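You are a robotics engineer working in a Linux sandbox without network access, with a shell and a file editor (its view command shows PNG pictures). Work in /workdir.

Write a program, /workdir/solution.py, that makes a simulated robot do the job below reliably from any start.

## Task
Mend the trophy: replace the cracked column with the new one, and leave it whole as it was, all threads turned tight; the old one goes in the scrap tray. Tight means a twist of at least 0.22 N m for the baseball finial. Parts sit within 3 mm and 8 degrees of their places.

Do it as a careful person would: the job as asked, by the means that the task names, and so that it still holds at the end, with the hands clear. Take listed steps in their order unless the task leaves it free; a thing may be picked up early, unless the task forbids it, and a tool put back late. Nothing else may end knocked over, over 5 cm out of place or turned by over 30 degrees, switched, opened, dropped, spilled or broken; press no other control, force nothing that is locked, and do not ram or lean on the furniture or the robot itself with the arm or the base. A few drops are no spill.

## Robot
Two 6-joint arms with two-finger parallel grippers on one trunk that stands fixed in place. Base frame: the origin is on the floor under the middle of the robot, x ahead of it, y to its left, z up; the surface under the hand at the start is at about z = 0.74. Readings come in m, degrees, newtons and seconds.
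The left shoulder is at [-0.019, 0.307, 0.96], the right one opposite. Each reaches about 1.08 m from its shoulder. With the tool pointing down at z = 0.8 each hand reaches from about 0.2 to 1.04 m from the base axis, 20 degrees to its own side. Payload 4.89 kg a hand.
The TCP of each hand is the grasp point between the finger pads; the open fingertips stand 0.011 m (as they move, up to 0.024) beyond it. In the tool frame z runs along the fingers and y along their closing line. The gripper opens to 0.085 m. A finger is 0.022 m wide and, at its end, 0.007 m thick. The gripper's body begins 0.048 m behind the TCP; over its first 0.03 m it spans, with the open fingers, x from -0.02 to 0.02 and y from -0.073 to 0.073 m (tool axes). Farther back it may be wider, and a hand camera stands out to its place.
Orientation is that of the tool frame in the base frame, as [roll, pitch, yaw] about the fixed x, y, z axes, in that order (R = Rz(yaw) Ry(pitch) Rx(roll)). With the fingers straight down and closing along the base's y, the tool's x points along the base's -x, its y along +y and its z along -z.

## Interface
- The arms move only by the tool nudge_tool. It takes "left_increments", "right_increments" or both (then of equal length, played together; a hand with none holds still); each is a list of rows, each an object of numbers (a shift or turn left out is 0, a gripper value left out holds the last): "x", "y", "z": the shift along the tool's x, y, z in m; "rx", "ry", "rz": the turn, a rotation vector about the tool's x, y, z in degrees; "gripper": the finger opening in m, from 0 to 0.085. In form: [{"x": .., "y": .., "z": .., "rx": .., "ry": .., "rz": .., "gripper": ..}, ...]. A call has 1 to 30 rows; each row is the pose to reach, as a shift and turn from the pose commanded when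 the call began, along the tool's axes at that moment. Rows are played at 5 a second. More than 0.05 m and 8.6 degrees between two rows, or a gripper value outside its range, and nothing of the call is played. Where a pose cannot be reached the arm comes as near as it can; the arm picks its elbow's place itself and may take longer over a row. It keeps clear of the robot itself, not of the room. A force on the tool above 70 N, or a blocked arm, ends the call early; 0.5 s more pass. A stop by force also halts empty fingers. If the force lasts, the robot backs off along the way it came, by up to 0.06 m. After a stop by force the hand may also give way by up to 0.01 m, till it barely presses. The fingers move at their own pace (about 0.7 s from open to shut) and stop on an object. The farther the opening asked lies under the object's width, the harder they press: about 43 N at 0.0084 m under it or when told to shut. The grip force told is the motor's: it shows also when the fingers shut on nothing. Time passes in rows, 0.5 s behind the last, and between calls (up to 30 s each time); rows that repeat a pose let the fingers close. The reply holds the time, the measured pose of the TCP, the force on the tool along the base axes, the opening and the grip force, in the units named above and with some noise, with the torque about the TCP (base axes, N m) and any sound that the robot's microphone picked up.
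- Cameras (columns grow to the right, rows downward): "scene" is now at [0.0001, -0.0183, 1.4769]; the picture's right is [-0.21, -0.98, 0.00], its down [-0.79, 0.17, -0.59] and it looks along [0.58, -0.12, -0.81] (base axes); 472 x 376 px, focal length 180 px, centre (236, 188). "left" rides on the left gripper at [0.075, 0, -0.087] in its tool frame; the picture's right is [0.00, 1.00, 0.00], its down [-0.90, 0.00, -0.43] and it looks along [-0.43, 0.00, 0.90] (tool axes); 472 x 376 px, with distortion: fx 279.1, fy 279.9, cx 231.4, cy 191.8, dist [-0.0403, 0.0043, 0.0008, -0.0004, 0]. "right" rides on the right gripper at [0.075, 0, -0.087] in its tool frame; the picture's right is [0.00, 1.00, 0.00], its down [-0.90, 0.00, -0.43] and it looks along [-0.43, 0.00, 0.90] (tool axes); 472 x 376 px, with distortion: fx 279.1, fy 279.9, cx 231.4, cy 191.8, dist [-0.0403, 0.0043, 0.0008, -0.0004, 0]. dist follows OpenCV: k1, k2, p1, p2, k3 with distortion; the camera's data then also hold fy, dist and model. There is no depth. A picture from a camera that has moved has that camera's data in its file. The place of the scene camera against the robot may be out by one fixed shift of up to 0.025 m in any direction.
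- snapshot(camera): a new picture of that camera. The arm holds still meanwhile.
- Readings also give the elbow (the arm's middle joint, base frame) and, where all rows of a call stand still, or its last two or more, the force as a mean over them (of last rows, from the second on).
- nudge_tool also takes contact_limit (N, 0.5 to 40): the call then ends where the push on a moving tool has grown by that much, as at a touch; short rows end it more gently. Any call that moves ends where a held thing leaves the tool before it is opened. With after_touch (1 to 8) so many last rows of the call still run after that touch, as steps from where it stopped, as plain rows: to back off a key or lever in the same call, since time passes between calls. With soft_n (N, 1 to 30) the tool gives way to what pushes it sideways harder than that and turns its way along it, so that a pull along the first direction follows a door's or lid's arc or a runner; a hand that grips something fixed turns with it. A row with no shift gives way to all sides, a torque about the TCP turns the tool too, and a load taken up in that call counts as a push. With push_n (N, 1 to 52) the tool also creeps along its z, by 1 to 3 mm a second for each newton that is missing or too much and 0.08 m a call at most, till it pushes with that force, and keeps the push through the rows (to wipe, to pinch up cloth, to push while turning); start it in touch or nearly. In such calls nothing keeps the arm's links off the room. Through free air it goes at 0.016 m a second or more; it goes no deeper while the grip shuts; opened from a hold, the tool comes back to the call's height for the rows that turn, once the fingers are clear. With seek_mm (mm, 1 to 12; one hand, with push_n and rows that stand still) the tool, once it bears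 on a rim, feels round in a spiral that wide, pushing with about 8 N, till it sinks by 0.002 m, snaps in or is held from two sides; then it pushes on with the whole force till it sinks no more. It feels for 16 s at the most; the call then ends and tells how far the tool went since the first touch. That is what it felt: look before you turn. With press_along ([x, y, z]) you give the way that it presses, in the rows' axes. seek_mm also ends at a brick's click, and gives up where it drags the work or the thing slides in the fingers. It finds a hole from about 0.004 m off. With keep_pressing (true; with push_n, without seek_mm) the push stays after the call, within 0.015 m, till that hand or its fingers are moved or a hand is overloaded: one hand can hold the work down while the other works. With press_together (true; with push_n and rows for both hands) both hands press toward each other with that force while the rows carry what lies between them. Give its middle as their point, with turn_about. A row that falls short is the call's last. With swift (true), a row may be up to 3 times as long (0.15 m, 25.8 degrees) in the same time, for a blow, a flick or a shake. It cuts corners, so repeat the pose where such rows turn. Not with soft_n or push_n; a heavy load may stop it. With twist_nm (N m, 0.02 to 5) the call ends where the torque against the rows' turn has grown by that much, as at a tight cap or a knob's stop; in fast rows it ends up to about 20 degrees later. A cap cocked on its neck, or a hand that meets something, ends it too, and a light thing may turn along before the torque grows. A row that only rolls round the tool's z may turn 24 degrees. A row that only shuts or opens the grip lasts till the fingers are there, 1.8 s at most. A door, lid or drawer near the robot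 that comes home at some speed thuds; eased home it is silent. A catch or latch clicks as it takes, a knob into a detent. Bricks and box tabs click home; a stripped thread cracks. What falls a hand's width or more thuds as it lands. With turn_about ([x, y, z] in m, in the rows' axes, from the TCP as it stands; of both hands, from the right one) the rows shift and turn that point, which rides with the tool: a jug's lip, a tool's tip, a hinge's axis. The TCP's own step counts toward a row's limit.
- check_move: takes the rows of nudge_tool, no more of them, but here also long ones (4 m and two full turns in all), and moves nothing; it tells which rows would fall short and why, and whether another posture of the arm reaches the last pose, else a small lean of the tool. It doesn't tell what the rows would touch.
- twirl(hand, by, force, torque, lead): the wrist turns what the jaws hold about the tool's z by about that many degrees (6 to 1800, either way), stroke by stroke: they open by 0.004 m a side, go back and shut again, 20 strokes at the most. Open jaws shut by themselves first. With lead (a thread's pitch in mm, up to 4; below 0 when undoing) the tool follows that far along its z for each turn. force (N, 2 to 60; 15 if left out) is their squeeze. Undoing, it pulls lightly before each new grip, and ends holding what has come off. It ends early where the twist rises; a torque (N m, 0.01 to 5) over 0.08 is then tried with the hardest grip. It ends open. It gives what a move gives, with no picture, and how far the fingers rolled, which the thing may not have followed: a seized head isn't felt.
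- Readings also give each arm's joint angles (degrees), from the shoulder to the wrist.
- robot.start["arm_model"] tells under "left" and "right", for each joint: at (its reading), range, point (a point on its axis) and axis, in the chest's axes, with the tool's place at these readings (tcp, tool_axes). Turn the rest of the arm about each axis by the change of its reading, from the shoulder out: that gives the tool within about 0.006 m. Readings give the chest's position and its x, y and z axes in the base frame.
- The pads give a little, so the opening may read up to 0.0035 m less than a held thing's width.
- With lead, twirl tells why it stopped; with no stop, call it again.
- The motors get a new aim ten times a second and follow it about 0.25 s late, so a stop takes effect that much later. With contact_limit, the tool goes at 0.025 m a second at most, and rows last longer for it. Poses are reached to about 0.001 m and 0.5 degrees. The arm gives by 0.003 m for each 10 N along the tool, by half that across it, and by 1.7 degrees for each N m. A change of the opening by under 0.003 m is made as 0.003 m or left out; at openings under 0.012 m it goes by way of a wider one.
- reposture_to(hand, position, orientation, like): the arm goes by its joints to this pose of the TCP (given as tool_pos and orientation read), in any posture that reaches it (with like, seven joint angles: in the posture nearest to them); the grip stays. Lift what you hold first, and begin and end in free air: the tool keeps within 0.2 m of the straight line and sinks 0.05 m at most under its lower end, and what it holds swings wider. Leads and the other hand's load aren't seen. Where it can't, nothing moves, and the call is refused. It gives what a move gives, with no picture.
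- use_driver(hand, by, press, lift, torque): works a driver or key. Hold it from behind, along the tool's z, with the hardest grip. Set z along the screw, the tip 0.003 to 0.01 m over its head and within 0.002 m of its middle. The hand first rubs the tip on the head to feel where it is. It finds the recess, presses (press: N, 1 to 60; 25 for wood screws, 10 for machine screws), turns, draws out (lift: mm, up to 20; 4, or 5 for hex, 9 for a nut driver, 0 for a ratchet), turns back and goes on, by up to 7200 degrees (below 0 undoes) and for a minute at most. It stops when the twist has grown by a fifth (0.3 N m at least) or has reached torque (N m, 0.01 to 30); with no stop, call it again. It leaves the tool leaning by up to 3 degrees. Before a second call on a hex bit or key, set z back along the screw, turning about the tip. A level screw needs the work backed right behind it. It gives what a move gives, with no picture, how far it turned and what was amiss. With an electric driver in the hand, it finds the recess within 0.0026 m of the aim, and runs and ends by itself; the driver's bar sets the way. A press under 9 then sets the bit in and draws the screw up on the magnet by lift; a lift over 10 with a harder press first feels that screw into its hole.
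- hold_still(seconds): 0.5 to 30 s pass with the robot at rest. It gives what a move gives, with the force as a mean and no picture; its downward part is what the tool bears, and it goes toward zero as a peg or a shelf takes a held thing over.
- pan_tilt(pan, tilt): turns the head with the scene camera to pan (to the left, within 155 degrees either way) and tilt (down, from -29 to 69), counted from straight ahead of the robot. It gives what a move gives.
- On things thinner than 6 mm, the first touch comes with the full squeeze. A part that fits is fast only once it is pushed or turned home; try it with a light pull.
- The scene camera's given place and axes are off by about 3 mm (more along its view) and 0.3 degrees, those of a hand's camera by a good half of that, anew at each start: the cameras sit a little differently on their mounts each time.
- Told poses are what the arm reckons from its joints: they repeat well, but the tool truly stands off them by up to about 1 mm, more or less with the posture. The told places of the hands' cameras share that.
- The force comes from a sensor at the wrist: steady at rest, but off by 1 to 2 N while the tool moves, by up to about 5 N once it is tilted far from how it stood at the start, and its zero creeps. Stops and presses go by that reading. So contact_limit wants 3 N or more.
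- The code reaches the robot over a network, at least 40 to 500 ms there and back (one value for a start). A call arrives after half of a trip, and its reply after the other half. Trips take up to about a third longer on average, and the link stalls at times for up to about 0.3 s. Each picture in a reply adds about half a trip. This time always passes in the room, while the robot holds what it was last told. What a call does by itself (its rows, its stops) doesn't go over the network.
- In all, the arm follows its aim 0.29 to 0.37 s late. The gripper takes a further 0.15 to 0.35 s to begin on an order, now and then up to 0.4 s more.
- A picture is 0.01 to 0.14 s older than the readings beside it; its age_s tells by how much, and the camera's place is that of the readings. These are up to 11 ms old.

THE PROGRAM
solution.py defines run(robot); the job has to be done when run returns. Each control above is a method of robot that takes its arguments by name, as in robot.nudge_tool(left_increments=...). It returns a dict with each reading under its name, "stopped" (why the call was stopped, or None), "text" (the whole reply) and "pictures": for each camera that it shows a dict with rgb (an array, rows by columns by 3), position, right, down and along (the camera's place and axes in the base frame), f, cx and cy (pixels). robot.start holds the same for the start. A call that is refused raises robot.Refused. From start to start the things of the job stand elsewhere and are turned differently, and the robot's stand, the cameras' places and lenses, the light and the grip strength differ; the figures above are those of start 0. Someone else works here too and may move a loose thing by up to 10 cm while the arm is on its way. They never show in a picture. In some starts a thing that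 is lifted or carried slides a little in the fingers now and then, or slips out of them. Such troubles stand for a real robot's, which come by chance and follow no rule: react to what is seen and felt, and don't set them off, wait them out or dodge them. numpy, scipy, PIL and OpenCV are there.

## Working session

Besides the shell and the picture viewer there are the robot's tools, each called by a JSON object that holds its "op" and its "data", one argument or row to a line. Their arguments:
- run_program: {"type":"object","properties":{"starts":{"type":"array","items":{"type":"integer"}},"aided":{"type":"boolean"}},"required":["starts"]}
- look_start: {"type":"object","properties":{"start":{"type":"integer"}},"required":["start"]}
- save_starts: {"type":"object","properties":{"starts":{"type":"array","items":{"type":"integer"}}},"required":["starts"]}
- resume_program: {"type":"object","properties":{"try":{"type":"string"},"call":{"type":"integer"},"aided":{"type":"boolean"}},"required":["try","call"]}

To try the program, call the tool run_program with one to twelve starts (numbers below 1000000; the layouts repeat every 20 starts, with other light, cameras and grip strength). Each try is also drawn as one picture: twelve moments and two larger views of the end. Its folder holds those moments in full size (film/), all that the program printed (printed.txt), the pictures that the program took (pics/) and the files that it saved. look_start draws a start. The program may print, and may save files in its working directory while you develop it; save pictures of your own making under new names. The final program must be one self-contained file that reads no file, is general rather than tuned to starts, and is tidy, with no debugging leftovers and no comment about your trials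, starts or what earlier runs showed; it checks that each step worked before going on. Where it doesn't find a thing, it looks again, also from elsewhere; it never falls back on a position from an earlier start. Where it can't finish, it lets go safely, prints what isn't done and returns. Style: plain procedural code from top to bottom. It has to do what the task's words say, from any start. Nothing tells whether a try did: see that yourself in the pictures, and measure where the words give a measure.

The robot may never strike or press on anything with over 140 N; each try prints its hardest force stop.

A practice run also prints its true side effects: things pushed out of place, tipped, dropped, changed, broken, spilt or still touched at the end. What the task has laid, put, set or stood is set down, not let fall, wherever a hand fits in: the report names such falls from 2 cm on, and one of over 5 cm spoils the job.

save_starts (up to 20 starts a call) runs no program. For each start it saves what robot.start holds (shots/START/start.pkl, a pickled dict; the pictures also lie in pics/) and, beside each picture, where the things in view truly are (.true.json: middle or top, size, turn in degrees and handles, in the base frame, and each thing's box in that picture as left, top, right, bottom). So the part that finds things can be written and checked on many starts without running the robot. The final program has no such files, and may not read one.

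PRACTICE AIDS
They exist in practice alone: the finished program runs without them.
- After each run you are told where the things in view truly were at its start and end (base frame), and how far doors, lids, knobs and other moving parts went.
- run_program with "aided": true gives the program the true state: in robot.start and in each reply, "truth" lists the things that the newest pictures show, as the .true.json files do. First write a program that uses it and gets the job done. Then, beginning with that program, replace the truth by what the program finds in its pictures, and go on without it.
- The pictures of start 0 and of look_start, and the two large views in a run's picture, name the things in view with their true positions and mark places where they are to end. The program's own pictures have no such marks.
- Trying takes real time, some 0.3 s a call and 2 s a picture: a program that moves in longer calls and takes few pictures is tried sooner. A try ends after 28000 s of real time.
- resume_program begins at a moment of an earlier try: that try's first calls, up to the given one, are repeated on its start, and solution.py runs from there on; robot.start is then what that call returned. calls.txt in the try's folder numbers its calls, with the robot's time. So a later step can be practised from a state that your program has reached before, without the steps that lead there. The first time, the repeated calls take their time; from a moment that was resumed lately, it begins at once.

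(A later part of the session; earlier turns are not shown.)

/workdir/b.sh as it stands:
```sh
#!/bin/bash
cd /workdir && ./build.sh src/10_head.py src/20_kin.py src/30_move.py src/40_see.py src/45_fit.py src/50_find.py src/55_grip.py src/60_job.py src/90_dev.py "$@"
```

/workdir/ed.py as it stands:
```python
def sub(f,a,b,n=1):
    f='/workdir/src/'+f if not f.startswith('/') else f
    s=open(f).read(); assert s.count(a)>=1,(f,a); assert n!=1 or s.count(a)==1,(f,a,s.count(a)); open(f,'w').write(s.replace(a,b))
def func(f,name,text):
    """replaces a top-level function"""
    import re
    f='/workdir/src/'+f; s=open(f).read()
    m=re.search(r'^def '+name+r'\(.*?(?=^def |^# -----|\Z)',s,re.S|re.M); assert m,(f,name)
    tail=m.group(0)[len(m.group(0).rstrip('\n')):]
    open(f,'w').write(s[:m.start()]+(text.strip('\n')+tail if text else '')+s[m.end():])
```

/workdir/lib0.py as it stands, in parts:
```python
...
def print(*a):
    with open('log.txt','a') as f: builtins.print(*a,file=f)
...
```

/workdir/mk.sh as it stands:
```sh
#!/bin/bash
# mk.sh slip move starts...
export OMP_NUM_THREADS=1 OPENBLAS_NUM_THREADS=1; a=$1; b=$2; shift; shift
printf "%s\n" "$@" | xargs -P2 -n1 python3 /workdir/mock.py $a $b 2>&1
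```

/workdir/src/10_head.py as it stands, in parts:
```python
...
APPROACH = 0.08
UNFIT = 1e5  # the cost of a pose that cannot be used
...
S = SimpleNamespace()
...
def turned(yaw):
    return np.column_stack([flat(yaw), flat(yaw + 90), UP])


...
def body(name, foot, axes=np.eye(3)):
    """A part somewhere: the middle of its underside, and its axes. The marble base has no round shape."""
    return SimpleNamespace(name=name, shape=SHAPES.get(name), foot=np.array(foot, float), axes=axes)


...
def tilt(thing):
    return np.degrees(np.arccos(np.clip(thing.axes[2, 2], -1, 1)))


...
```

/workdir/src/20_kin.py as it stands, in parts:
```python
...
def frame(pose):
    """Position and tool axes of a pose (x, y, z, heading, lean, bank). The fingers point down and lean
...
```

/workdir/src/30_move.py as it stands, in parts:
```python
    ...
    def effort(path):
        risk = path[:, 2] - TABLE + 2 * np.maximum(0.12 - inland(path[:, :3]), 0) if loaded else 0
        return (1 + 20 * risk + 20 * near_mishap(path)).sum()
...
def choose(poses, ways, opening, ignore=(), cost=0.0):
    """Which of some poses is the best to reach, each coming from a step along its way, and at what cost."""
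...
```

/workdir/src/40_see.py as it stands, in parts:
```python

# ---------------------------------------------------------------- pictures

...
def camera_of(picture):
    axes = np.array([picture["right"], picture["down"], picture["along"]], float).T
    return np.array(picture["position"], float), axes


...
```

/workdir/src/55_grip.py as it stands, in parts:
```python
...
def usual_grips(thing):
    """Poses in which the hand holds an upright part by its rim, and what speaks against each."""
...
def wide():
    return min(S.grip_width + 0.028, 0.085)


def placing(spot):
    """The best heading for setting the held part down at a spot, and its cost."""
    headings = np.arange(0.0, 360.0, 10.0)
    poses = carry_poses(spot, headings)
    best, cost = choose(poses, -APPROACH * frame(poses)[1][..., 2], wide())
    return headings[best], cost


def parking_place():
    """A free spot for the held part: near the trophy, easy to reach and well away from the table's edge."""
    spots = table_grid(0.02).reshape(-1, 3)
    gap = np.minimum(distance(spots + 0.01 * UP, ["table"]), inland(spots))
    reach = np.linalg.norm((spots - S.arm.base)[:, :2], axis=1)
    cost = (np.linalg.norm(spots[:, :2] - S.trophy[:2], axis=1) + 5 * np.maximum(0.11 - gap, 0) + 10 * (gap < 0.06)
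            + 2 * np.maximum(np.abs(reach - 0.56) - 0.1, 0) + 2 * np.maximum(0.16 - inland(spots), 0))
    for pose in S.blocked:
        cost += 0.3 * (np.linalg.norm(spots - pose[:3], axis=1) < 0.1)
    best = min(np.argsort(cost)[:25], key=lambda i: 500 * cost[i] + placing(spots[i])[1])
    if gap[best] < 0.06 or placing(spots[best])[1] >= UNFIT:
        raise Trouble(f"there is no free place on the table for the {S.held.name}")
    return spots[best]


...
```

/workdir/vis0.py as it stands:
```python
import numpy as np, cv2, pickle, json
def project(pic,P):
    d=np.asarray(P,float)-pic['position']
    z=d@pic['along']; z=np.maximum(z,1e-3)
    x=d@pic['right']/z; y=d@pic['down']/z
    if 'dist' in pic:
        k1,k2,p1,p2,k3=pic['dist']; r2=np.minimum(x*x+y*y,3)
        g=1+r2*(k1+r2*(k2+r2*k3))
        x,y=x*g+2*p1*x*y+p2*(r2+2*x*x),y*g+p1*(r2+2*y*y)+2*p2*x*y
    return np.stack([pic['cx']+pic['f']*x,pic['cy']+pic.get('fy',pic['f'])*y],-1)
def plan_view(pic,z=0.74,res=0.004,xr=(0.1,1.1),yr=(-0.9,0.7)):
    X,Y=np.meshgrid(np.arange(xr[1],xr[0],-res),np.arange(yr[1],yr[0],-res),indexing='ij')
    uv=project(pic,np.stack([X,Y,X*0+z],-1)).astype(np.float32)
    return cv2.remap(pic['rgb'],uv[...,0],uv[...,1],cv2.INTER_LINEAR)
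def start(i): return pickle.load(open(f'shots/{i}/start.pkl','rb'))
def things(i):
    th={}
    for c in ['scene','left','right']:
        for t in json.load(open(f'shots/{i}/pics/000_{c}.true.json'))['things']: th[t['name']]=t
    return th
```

```bash
cd /workdir; python3 - <<'E'
from ed import *
sub('55_grip.py','''    best = min(np.argsort(cost)[:25], key=lambda i: 500 * cost[i] + placing(spots[i])[1])
    if gap[best] < 0.06 or placing(spots[best])[1] >= UNFIT:
''','''    def effort(i):
        heading, setting = placing(spots[i])
        poses = usual_grips(body(S.held.name, spots[i], turned(heading)))[0]
        return 500 * cost[i] + setting + choose(poses, -APPROACH * frame(poses)[1][..., 2], wide())[1]
    best = min(np.argsort(cost)[:90:2], key=effort)
    if gap[best] < 0.06 or placing(spots[best])[1] >= UNFIT:
''')
E
./b.sh; timeout 560 ./mk.sh 0.004 0.003 103 114 115 116 117 118 119 | cut -c1-110; grep -h TROUBLE /tmp/mock/{103,114,115,116,117,118,119}/log.txt | grep -v -E "slipped|not where" | sort | uniq -c
```

```text
1722 solution.py
114 OK sim 674 calls 284 pics 83 cpu 45 room -0.003 gap 0.003 279 | 243:MOVED urn [-0.036  0.04   0.   ]; 276:
103 OK sim 950 calls 375 pics 137 cpu 89 room -0.009 gap -0.004 223 | 171:SLIP urn; 171:let fall on rod urn 0.
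115 OK sim 816 calls 331 pics 114 cpu 77 room 0.029 gap 0.003 235 | 163:MOVED finial [0.034 0.054 0.   ]; 200:
116 FAIL sim 739 calls 286 pics 125 cpu 71 room 0.013 gap 0.002 154 | 153:SLIP finial; 153:landed finial [ 0.3
117 OK sim 673 calls 285 pics 86 cpu 48 room 0.032 gap 0.003 216 | 250:MOVED new column [0.069 0.07  0.   ]; 3
119 OK sim 651 calls 279 pics 79 cpu 39 room 0.025 gap 0.0 213 | 256:SLIP column ring; 256:let fall on rod col
118 OK sim 711 calls 297 pics 90 cpu 53 room -0.001 gap 0.003 230 | 152:SLIP finial; 152:landed finial [ 0.704
      1 TROUBLE the finial lies too crooked in the fingers
      7 TROUBLE the urn lies too crooked in the fingers
```

```bash
cd /workdir; awk '/STEP mount urn/{p=1} p' /tmp/mock/116/log.txt | grep -E "^(STEP|TROUBLE|MOCK|plan_grip|identify|see_held|see_part|handles)" | sed -e 's/\([0-9]\.[0-9][0-9][0-9]\)[0-9]*/\1/g' | cut -c1-150 | head -50; grep -E "MOCK" /tmp/mock/116/log.txt | head -20
```

```text
STEP mount urn
plan_grip urn 3.3 [0.583, -0.451, 0.781, 0.009, 0.0, 0.0] 0.056 0.082 True
see_part urn [-4.0, -1.6, -0.0] 0.055 -0.006
TROUBLE the urn is not where it was
STEP regroup urn
STEP search urn
identify urn [0.587, -0.508, 0.764] 0.195 0.740 0.961 1.740 0.0
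handles 2.0 19.5
STEP mount urn
plan_grip urn 24.1 [0.6, -0.5, 0.8, 182.0, 0.0, 0.0] 0.056 0.082 True
see_part urn [-0.339, 0.017, -0.0] 0.984 1.942
handles 0.0 13.2
see_part urn [0.019, -0.062, -0.0] 0.906 1.904
handles 0.0 11.0
see_held urn [-0.447, -0.019, 0.896] [0.038, 0.286, -0.0] 0.948
handles 0.0 10.9
MOCK slide
see_held urn [-0.331, 0.001, -1.103] [0.007, -0.955, -0.000] 0.961
handles 0.0 10.6
TROUBLE the urn lies too crooked in the fingers
STEP regroup urn
see_held urn [-0.014, 0.001, 0.004] [-0.026, 0.036, -0.000] 0.959
handles 0.0 11.0
see_part urn [-0.366, 0.040, -0.0] 1.0 1.952
handles 0.0 13.3
STEP mount urn
plan_grip urn 6.0 [0.4, -0.1, 0.8, 350.0, 0.0, 0.0] 0.056 0.082 True
see_part urn [-0.006, -0.019, -0.0] 1.0 1.951
handles -1.0 13.1
see_part urn [-0.074, 0.055, -0.0] 0.931 1.914
handles 1.0 11.0
see_held urn [-0.54, -0.003, 0.948] [-0.030, 0.095, 0.0] 0.958
handles 0.0 11.0
MOCK slide
see_held urn [0.483, -0.022, -2.083] [0.110, -1.644, 0.000] 0.965
handles -1.0 10.5
TROUBLE the urn lies too crooked in the fingers
STEP regroup urn
see_held urn [0.151, -0.011, -0.132] [-0.019, 0.294, -0.000] 0.972
handles 1.0 11.0
see_part urn [-0.349, 0.000, -0.0] 0.990 1.947
handles 0.0 13.4
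STEP mount urn
plan_grip urn 4.0 [0.403, -0.111, 0.781, 0.028, 0.0, 0.0] 0.056 0.082 True
see_part urn [0.011, -0.011, -0.0] 1.0 1.950
handles -1.0 13.1
see_part urn [-0.086, 0.041, -0.0] 0.924 1.915
handles 1.0 11.0
see_held urn [-0.438, -0.010, 0.856] [0.012, 0.260, 0.0] 0.958
handles 0.0 11.0
MOCK SLIP finial
MOCK landed finial [ 0.38  -0.302  0.764] 0
MOCK slide
MOCK SLIP column ring
MOCK landed column ring [ 0.691 -0.555  0.746] 0
MOCK MOVED urn [ 0.004 -0.057  0.   ]
MOCK MOVED new column [0.037 0.018 0.   ]
MOCK slide
MOCK slide
MOCK slide
MOCK slide
MOCK slide
MOCK slide
MOCK slide
```

```bash
cd /workdir; python3 - <<'E'
from ed import *
import vis0,numpy as np
p=vis0.start(16)['pictures']['right']; A=np.array([p['right'],p['down'],p['along']]); print(np.abs(A@A.T-np.eye(3)).max())
sub('40_see.py','return np.array(picture["position"], float), axes','return np.array(picture["position"], float), Rotation.from_matrix(axes).as_matrix()')
sub('10_head.py','np.degrees(np.arccos(np.clip(thing.axes[2, 2], -1, 1)))','np.degrees(np.arctan2(np.hypot(*thing.axes[:2, 2]), thing.axes[2, 2]))')
E
./b.sh; timeout 500 ./mk.sh 0.004 0.003 116 118 | cut -c1-110; grep -h TROUBLE /tmp/mock/{116,118}/log.txt | grep -v -E "slipped|not where" | sort | uniq -c; cp solution.py old/sol_014.py
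```

```text
0.00010135999999993928
1722 solution.py
118 OK sim 732 calls 304 pics 95 cpu 62 room 0.021 gap 0.003 229 | 152:SLIP finial; 152:landed finial [ 0.704 
116 OK sim 769 calls 321 pics 110 cpu 80 room 0.007 gap -0.021 228 | 179:SLIP urn; 179:landed urn [ 0.584 -0.3
```

{"op": "run_program", "data": {
  "starts": [31,33,34,35,36,37,38,39,20,29,32,21],
  "aided": true
}}

```text
start 31: the program ran to its end; ended at 776 s after 395 calls; force stops 0; side effects: none; picture: runs/014_start31/film.png
truly, at the start (base frame, m): trophy base middle [0.383, -0.188, 0.849], turned -15.0 degrees; new column middle [0.473, -0.419, 0.775], turned 163.0 degrees; marble disc middle [0.383, -0.188, 0.866], turned -15.0 degrees; cup riser middle [0.383, -0.188, 0.886], turned -15.0 degrees; trophy urn middle [0.383, -0.188, 0.923], turned -15.0 degrees; baseball finial middle [0.383, -0.188, 0.971], turned -15.0 degrees; cracked column middle [0.383, -0.188, 0.812], turned -15.0 degrees; scrap top [0.41, 0.19, 0.744], turned -90.0 degrees
truly, at the end (base frame, m): trophy base middle [0.383, -0.19, 0.849], turned -15.0 degrees; new column middle [0.383, -0.191, 0.812], turned -161.0 degrees; marble disc middle [0.383, -0.191, 0.866], turned 37.0 degrees; cup riser middle [0.383, -0.191, 0.886], turned -14.0 degrees; trophy urn middle [0.383, -0.191, 0.923], turned -16.0 degrees; baseball finial middle [0.383, -0.19, 0.971], turned -169.0 degrees; cracked column middle [0.409, 0.191, 0.779], turned 131.0 degrees; scrap top [0.41, 0.19, 0.744], turned -90.0 degrees; trophy leaflet middle [0.654, -0.145, 0.873], turned -101.0 degrees
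Mishap: the column ring is not where it was.
The trophy is mended, and the cracked column is in the scrap tray.

start 33: the program ran to its end; ended at 1066 s after 555 calls; force stops 0; side effects: none; picture: runs/014_start33/film.png
truly, at the start (base frame, m): trophy base middle [0.399, -0.188, 0.849], turned -132.0 degrees; new column middle [0.383, -0.331, 0.775], turned -154.0 degrees; marble disc middle [0.399, -0.188, 0.866], turned -132.0 degrees; cup riser middle [0.399, -0.188, 0.886], turned -132.0 degrees; trophy urn middle [0.399, -0.188, 0.923], turned -132.0 degrees; baseball finial middle [0.399, -0.188, 0.971], turned -132.0 degrees; cracked column middle [0.399, -0.188, 0.812], turned -132.0 degrees; scrap top [0.41, 0.19, 0.744], turned -90.0 degrees
truly, at the end (base frame, m): trophy base middle [0.399, -0.188, 0.849], turned -131.0 degrees; new column middle [0.399, -0.187, 0.812], turned 89.0 degrees; marble disc middle [0.399, -0.187, 0.866], turned -128.0 degrees; cup riser middle [0.399, -0.187, 0.886], turned -139.0 degrees; trophy urn middle [0.399, -0.188, 0.923], turned -129.0 degrees; baseball finial middle [0.47, -0.324, 0.764], turned -171.0 degrees; cracked column middle [0.413, 0.191, 0.779], turned -62.0 degrees; scrap top [0.41, 0.19, 0.744], turned -90.0 degrees; trophy leaflet middle [0.661, -0.268, 0.873], turned -76.0 degrees
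Mishap: the new column does not go onto the rod.
Mishap: the urn is not where it was.
Mishap: the finial does not go onto the rod.
Mishap: the finial does not go onto the rod.
Mishap: the finial does not go onto the rod.
Mishap: the finial does not go onto the rod.
Mishap: the finial does not go onto the rod.
Mishap: the finial does not go onto the rod.
Mishap: the finial does not go onto the rod.
Mishap: the finial does not go onto the rod.
Stopped: the finial does not go onto the rod. Not done: mounting the finial, the last tightening and check.

start 34: the program ran to its end; ended at 915 s after 448 calls; force stops 0; side effects: none; picture: runs/014_start34/film.png
truly, at the start (base frame, m): trophy base middle [0.52, -0.25, 0.849], turned -134.0 degrees; new column middle [0.472, -0.516, 0.775], turned -25.0 degrees; column ring middle [0.52, -0.25, 0.853], turned -134.0 degrees; marble disc middle [0.52, -0.25, 0.866], turned -134.0 degrees; cup riser middle [0.52, -0.25, 0.886], turned -134.0 degrees; trophy urn middle [0.52, -0.25, 0.923], turned -134.0 degrees; baseball finial middle [0.52, -0.25, 0.971], turned -134.0 degrees; cracked column middle [0.52, -0.25, 0.812], turned -134.0 degrees; scrap top [0.46, 0.14, 0.744], turned -90.0 degrees
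truly, at the end (base frame, m): trophy base middle [0.516, -0.249, 0.849], turned -135.0 degrees; new column middle [0.516, -0.249, 0.812], turned 22.0 degrees; column ring middle [0.516, -0.249, 0.853], turned -17.0 degrees; marble disc middle [0.516, -0.249, 0.866], turned -150.0 degrees; cup riser middle [0.516, -0.249, 0.886], turned -15.0 degrees; trophy urn middle [0.516, -0.249, 0.923], turned -136.0 degrees; baseball finial middle [0.516, -0.249, 0.971], turned 78.0 degrees; cracked column middle [0.462, 0.142, 0.779], turned -70.0 degrees; scrap top [0.46, 0.14, 0.744], turned -90.0 degrees; trophy leaflet middle [0.767, -0.218, 0.873], turned -105.0 degrees
Mishap: the column ring slipped out of the fingers.
Mishap: the marble disc slipped out of the fingers.
Mishap: the cup riser slipped out of the fingers.
Mishap: the urn slipped out of the fingers.
The trophy is mended, and the cracked column is in the scrap tray.

start 35: the program ran to its end; ended at 754 s after 401 calls; force stops 0; side effects: none; picture: runs/014_start35/film.png
truly, at the start (base frame, m): trophy base middle [0.605, -0.171, 0.849], turned -110.0 degrees; new column middle [0.473, -0.172, 0.775], turned -80.0 degrees; column ring middle [0.605, -0.171, 0.853], turned -110.0 degrees; marble disc middle [0.605, -0.171, 0.866], turned -110.0 degrees; cup riser middle [0.605, -0.171, 0.886], turned -110.0 degrees; trophy urn middle [0.605, -0.171, 0.923], turned -110.0 degrees; baseball finial middle [0.605, -0.171, 0.971], turned -110.0 degrees; cracked column middle [0.605, -0.171, 0.812], turned -110.0 degrees; scrap top [0.46, 0.14, 0.744], turned -90.0 degrees
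truly, at the end (base frame, m): trophy base middle [0.605, -0.171, 0.849], turned -110.0 degrees; new column middle [0.604, -0.171, 0.812], turned -80.0 degrees; column ring middle [0.604, -0.171, 0.853], turned -149.0 degrees; marble disc middle [0.604, -0.171, 0.866], turned 178.0 degrees; cup riser middle [0.605, -0.171, 0.886], turned -94.0 degrees; trophy urn middle [0.605, -0.17, 0.923], turned -111.0 degrees; baseball finial middle [0.605, -0.171, 0.971], turned 179.0 degrees; cracked column middle [0.462, 0.139, 0.779], turned -10.0 degrees; scrap top [0.46, 0.14, 0.744], turned -90.0 degrees; trophy leaflet middle [0.84, -0.301, 0.873], turned -87.0 degrees
Mishap: the marble disc slipped out of the fingers.
Mishap: the finial slipped out of the fingers.
The trophy is mended, and the cracked column is in the scrap tray.

start 36: the program ran to its end; ended at 823 s after 396 calls; force stops 0; side effects: none; picture: runs/014_start36/film.png
truly, at the start (base frame, m): trophy base middle [0.528, -0.223, 0.849], turned -115.0 degrees; new column middle [0.389, -0.073, 0.775], turned 6.0 degrees; column ring middle [0.528, -0.223, 0.853], turned -115.0 degrees; marble disc middle [0.528, -0.223, 0.866], turned -115.0 degrees; cup riser middle [0.528, -0.223, 0.886], turned -115.0 degrees; trophy urn middle [0.528, -0.223, 0.923], turned -115.0 degrees; baseball finial middle [0.528, -0.223, 0.971], turned -115.0 degrees; cracked column middle [0.528, -0.223, 0.812], turned -115.0 degrees; scrap top [0.41, 0.19, 0.744], turned -90.0 degrees
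truly, at the end (base frame, m): trophy base middle [0.529, -0.224, 0.849], turned -114.0 degrees; new column middle [0.528, -0.225, 0.812], turned -14.0 degrees; column ring middle [0.529, -0.225, 0.853], turned -22.0 degrees; marble disc middle [0.528, -0.225, 0.866], turned -177.0 degrees; cup riser middle [0.528, -0.224, 0.886], turned -109.0 degrees; trophy urn middle [0.528, -0.224, 0.923], turned -113.0 degrees; baseball finial middle [0.529, -0.224, 0.971], turned -84.0 degrees; cracked column middle [0.412, 0.19, 0.779], turned -57.0 degrees; scrap top [0.41, 0.19, 0.744], turned -90.0 degrees; trophy leaflet middle [0.761, -0.151, 0.873], turned -101.0 degrees
Mishap: the marble disc slipped out of the fingers.
Mishap: the column ring slipped out of the fingers.
The trophy is mended, and the cracked column is in the scrap tray.

start 37: the program ran to its end; ended at 698 s after 397 calls; force stops 0; side effects: none; picture: runs/014_start37/film.png
truly, at the start (base frame, m): trophy base middle [0.552, -0.212, 0.849], turned -127.0 degrees; new column middle [0.41, -0.066, 0.775], turned -139.0 degrees; column ring middle [0.552, -0.212, 0.853], turned -127.0 degrees; marble disc middle [0.552, -0.212, 0.866], turned -127.0 degrees; cup riser middle [0.552, -0.212, 0.886], turned -127.0 degrees; trophy urn middle [0.552, -0.212, 0.923], turned -127.0 degrees; baseball finial middle [0.552, -0.212, 0.971], turned -127.0 degrees; cracked column middle [0.552, -0.212, 0.812], turned -127.0 degrees; scrap top [0.41, 0.19, 0.744], turned -90.0 degrees
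truly, at the end (base frame, m): trophy base middle [0.551, -0.209, 0.849], turned -127.0 degrees; new column middle [0.551, -0.209, 0.812], turned -159.0 degrees; column ring middle [0.551, -0.208, 0.853], turned -142.0 degrees; marble disc middle [0.551, -0.208, 0.866], turned -129.0 degrees; cup riser middle [0.551, -0.208, 0.886], turned -85.0 degrees; trophy urn middle [0.551, -0.209, 0.923], turned -127.0 degrees; baseball finial middle [0.551, -0.209, 0.971], turned 44.0 degrees; cracked column middle [0.413, 0.19, 0.779], turned -58.0 degrees; scrap top [0.41, 0.19, 0.744], turned -90.0 degrees; trophy leaflet middle [0.778, -0.041, 0.873], turned -94.0 degrees
Mishap: the cup riser slipped out of the fingers.
The trophy is mended, and the cracked column is in the scrap tray.

start 38: the program ran to its end; ended at 757 s after 364 calls; force stops 1, the hardest at 70 N; side effects: none; picture: runs/014_start38/film.png
truly, at the start (base frame, m): trophy base middle [0.56, -0.208, 0.849], turned -76.0 degrees; new column middle [0.518, -0.348, 0.775], turned -22.0 degrees; column ring middle [0.56, -0.208, 0.853], turned -76.0 degrees; marble disc middle [0.56, -0.208, 0.866], turned -76.0 degrees; cup riser middle [0.56, -0.208, 0.886], turned -76.0 degrees; trophy urn middle [0.56, -0.208, 0.923], turned -76.0 degrees; baseball finial middle [0.56, -0.208, 0.971], turned -76.0 degrees; cracked column middle [0.56, -0.208, 0.812], turned -76.0 degrees; scrap top [0.46, 0.14, 0.744], turned -90.0 degrees
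truly, at the end (base frame, m): trophy base middle [0.56, -0.208, 0.849], turned -76.0 degrees; new column middle [0.56, -0.208, 0.812], turned -58.0 degrees; column ring middle [0.56, -0.208, 0.853], turned -94.0 degrees; marble disc middle [0.56, -0.208, 0.866], turned -58.0 degrees; cup riser middle [0.56, -0.208, 0.886], turned -23.0 degrees; trophy urn middle [0.56, -0.208, 0.923], turned -76.0 degrees; baseball finial middle [0.56, -0.208, 0.971], turned -174.0 degrees; cracked column middle [0.463, 0.139, 0.779], turned 2.0 degrees; scrap top [0.46, 0.14, 0.744], turned -90.0 degrees; trophy leaflet middle [0.811, -0.166, 0.873], turned -75.0 degrees
Mishap: the column ring is not where it was.
The trophy is mended, and the cracked column is in the scrap tray.

start 39: the program ran to its end; ended at 863 s after 439 calls; force stops 0; side effects: none; picture: runs/014_start39/film.png
truly, at the start (base frame, m): trophy base middle [0.476, -0.239, 0.849], turned -86.0 degrees; new column middle [0.433, -0.485, 0.775], turned -95.0 degrees; column ring middle [0.476, -0.239, 0.853], turned -86.0 degrees; marble disc middle [0.476, -0.239, 0.866], turned -86.0 degrees; cup riser middle [0.476, -0.239, 0.886], turned -86.0 degrees; trophy urn middle [0.476, -0.239, 0.923], turned -86.0 degrees; baseball finial middle [0.476, -0.239, 0.971], turned -86.0 degrees; cracked column middle [0.476, -0.239, 0.812], turned -86.0 degrees; scrap top [0.51, 0.14, 0.744], turned -90.0 degrees
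truly, at the end (base frame, m): trophy base middle [0.477, -0.24, 0.849], turned -86.0 degrees; new column middle [0.477, -0.241, 0.812], turned -56.0 degrees; marble disc middle [0.477, -0.241, 0.866], turned -36.0 degrees; cup riser middle [0.477, -0.24, 0.886], turned -82.0 degrees; trophy urn middle [0.477, -0.24, 0.923], turned -86.0 degrees; baseball finial middle [0.477, -0.24, 0.971], turned -24.0 degrees; cracked column middle [0.513, 0.142, 0.779], turned -138.0 degrees; scrap top [0.51, 0.14, 0.744], turned -90.0 degrees
Mishap: the marble disc slipped out of the fingers.
Mishap: the finial slipped out of the fingers.
Mishap: the finial slipped out of the fingers.
The trophy is mended, and the cracked column is in the scrap tray.

start 20: the program ran to its end; ended at 800 s after 412 calls; force stops 1, the hardest at 70 N; side effects: none; picture: runs/014_start20/film.png
truly, at the start (base frame, m): trophy base middle [0.502, -0.18, 0.849], turned -67.0 degrees; new column middle [0.511, -0.433, 0.775], turned 19.0 degrees; column ring middle [0.502, -0.18, 0.853], turned -67.0 degrees; marble disc middle [0.502, -0.18, 0.866], turned -67.0 degrees; cup riser middle [0.502, -0.18, 0.886], turned -67.0 degrees; trophy urn middle [0.502, -0.18, 0.923], turned -67.0 degrees; baseball finial middle [0.502, -0.18, 0.971], turned -67.0 degrees; cracked column middle [0.502, -0.18, 0.812], turned -67.0 degrees; scrap top [0.46, 0.19, 0.744], turned -90.0 degrees; trophy leaflet middle [0.766, -0.281, 0.873], turned -86.0 degrees
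truly, at the end (base frame, m): trophy base middle [0.501, -0.178, 0.849], turned -62.0 degrees; new column middle [0.501, -0.178, 0.812], turned 5.0 degrees; column ring middle [0.502, -0.178, 0.853], turned -171.0 degrees; marble disc middle [0.501, -0.178, 0.866], turned -61.0 degrees; cup riser middle [0.501, -0.178, 0.886], turned -121.0 degrees; trophy urn middle [0.501, -0.178, 0.923], turned -62.0 degrees; baseball finial middle [0.501, -0.178, 0.971], turned -136.0 degrees; cracked column middle [0.464, 0.191, 0.779], turned 5.0 degrees; scrap top [0.46, 0.19, 0.744], turned -90.0 degrees; trophy leaflet middle [0.766, -0.281, 0.873], turned -86.0 degrees
Mishap: the column ring slipped out of the fingers.
Mishap: the finial does not stay put in the fingers.
The trophy is mended, and the cracked column is in the scrap tray.

start 29: the program ran to its end; ended at 861 s after 370 calls; force stops 0; side effects: none; picture: runs/014_start29/film.png
truly, at the start (base frame, m): trophy base middle [0.518, -0.105, 0.849], turned -113.0 degrees; new column middle [0.335, -0.24, 0.775], turned 63.0 degrees; marble disc middle [0.518, -0.105, 0.866], turned -113.0 degrees; cup riser middle [0.518, -0.105, 0.886], turned -113.0 degrees; trophy urn middle [0.518, -0.105, 0.923], turned -113.0 degrees; baseball finial middle [0.518, -0.105, 0.971], turned -113.0 degrees; cracked column middle [0.518, -0.105, 0.812], turned -113.0 degrees; scrap top [0.46, 0.24, 0.744], turned -90.0 degrees; trophy leaflet middle [0.706, -0.129, 0.873], turned -89.0 degrees
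truly, at the end (base frame, m): trophy base middle [0.517, -0.107, 0.849], turned -112.0 degrees; new column middle [0.517, -0.107, 0.812], turned 119.0 degrees; marble disc middle [0.517, -0.108, 0.866], turned -122.0 degrees; cup riser middle [0.517, -0.107, 0.886], turned -112.0 degrees; trophy urn middle [0.518, -0.107, 0.923], turned -111.0 degrees; baseball finial middle [0.517, -0.107, 0.971], turned 7.0 degrees; cracked column middle [0.462, 0.241, 0.779], turned -84.0 degrees; scrap top [0.46, 0.24, 0.744], turned -90.0 degrees; trophy leaflet middle [0.706, -0.129, 0.873], turned -89.0 degrees
The trophy is mended, and the cracked column is in the scrap tray.

start 32: the program ran to its end; ended at 982 s after 535 calls; force stops 0; side effects: none; picture: runs/014_start32/film.png
truly, at the start (base frame, m): trophy base middle [0.431, -0.166, 0.849], turned -86.0 degrees; new column middle [0.543, -0.146, 0.775], turned -153.0 degrees; column ring middle [0.431, -0.166, 0.853], turned -86.0 degrees; marble disc middle [0.431, -0.166, 0.866], turned -86.0 degrees; cup riser middle [0.431, -0.166, 0.886], turned -86.0 degrees; trophy urn middle [0.431, -0.166, 0.923], turned -86.0 degrees; baseball finial middle [0.431, -0.166, 0.971], turned -86.0 degrees; cracked column middle [0.431, -0.166, 0.812], turned -86.0 degrees; scrap top [0.467, 0.046, 0.744], turned -166.0 degrees; scrap tray middle [0.467, 0.046, 0.755], turned -166.0 degrees
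truly, at the end (base frame, m): trophy base middle [0.426, -0.166, 0.849], turned -85.0 degrees; new column middle [0.426, -0.166, 0.812], turned 145.0 degrees; column ring middle [0.426, -0.166, 0.853], turned -94.0 degrees; marble disc middle [0.426, -0.166, 0.866], turned 13.0 degrees; cup riser middle [0.426, -0.165, 0.886], turned -142.0 degrees; trophy urn middle [0.426, -0.165, 0.923], turned -85.0 degrees; baseball finial middle [0.426, -0.166, 0.971], turned 55.0 degrees; cracked column middle [0.468, 0.046, 0.779], turned -89.0 degrees; scrap top [0.467, 0.046, 0.744], turned -166.0 degrees; trophy leaflet middle [0.74, -0.132, 0.873], turned -73.0 degrees; scrap tray middle [0.467, 0.046, 0.755], turned -166.0 degrees
Mishap: the finial slipped out of the fingers.
Mishap: the marble disc does not go onto the rod.
Mishap: the marble disc does not go onto the rod.
Mishap: the finial slipped out of the fingers.
Mishap: the finial slipped out of the fingers.
Mishap: the finial does not go onto the rod.
The trophy is mended, and the cracked column is in the scrap tray.

start 21: the program ran to its end; ended at 844 s after 398 calls; force stops 0; side effects: none; picture: runs/014_start21/film.png
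truly, at the start (base frame, m): trophy base middle [0.313, -0.101, 0.849], turned -121.0 degrees; new column middle [0.529, -0.001, 0.775], turned -43.0 degrees; column ring middle [0.313, -0.101, 0.853], turned -121.0 degrees; marble disc middle [0.313, -0.101, 0.866], turned -121.0 degrees; cup riser middle [0.313, -0.101, 0.886], turned -121.0 degrees; trophy urn middle [0.313, -0.101, 0.923], turned -121.0 degrees; baseball finial middle [0.313, -0.101, 0.971], turned -121.0 degrees; cracked column middle [0.313, -0.101, 0.812], turned -121.0 degrees; scrap top [0.41, 0.24, 0.744], turned -90.0 degrees
truly, at the end (base frame, m): trophy base middle [0.311, -0.101, 0.849], turned -116.0 degrees; new column middle [0.312, -0.102, 0.812], turned -24.0 degrees; column ring middle [0.311, -0.101, 0.853], turned -119.0 degrees; marble disc middle [0.311, -0.101, 0.866], turned -119.0 degrees; cup riser middle [0.311, -0.101, 0.886], turned -113.0 degrees; trophy urn middle [0.311, -0.101, 0.923], turned -116.0 degrees; baseball finial middle [0.311, -0.101, 0.971], turned -130.0 degrees; cracked column middle [0.411, 0.241, 0.779], turned 21.0 degrees; scrap top [0.41, 0.24, 0.744], turned -90.0 degrees
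Mishap: the finial does not stay put in the fingers.
The trophy is mended, and the cracked column is in the scrap tray.
```

```bash
cd /workdir && ls && ls runs | tail -30 && wc -l src/*
```

```text
__pycache__
b.sh
ba.pkl
ba.py
build.sh
data.py
ed.py
explore1.py
explore2.py
explore3.py
explore4.py
explore5.py
gs.py
kin0.py
lg.sh
lib0.py
mk.sh
mock.py
mont.py
my
old
pics
runs
shapes0.py
shots
solution.py
src
start0
t1.py
t10.py
t11.py
t12.py
t13.py
t14.py
t15.py
t16.py
t17.py
t18.py
t19.py
t2.py
t20.py
t3.py
t4.py
t5.py
t6.py
t6r.py
t7.py
t8.py
t8r.sh
t9.py
t_kin.py
t_scene.py
tq.py
tr.sh
v2.py
vis0.py
vlib.py
x6.py
x7.py
011_start20
011_start21
011_start22
011_start23
011_start24
011_start25
011_start26
011_start27
011_start28
011_start29
011_start30
011_start32
012_start0
012_start3
012_start5
012_start8
013_start3
013_start9
014_start20
014_start21
014_start29
014_start31
014_start32
014_start33
014_start34
014_start35
014_start36
014_start37
014_start38
014_start39
  141 src/10_head.py
  145 src/20_kin.py
  180 src/30_move.py
  162 src/40_see.py
  172 src/45_fit.py
  189 src/50_find.py
  130 src/55_grip.py
  567 src/60_job.py
   36 src/90_dev.py
 1722 total
```

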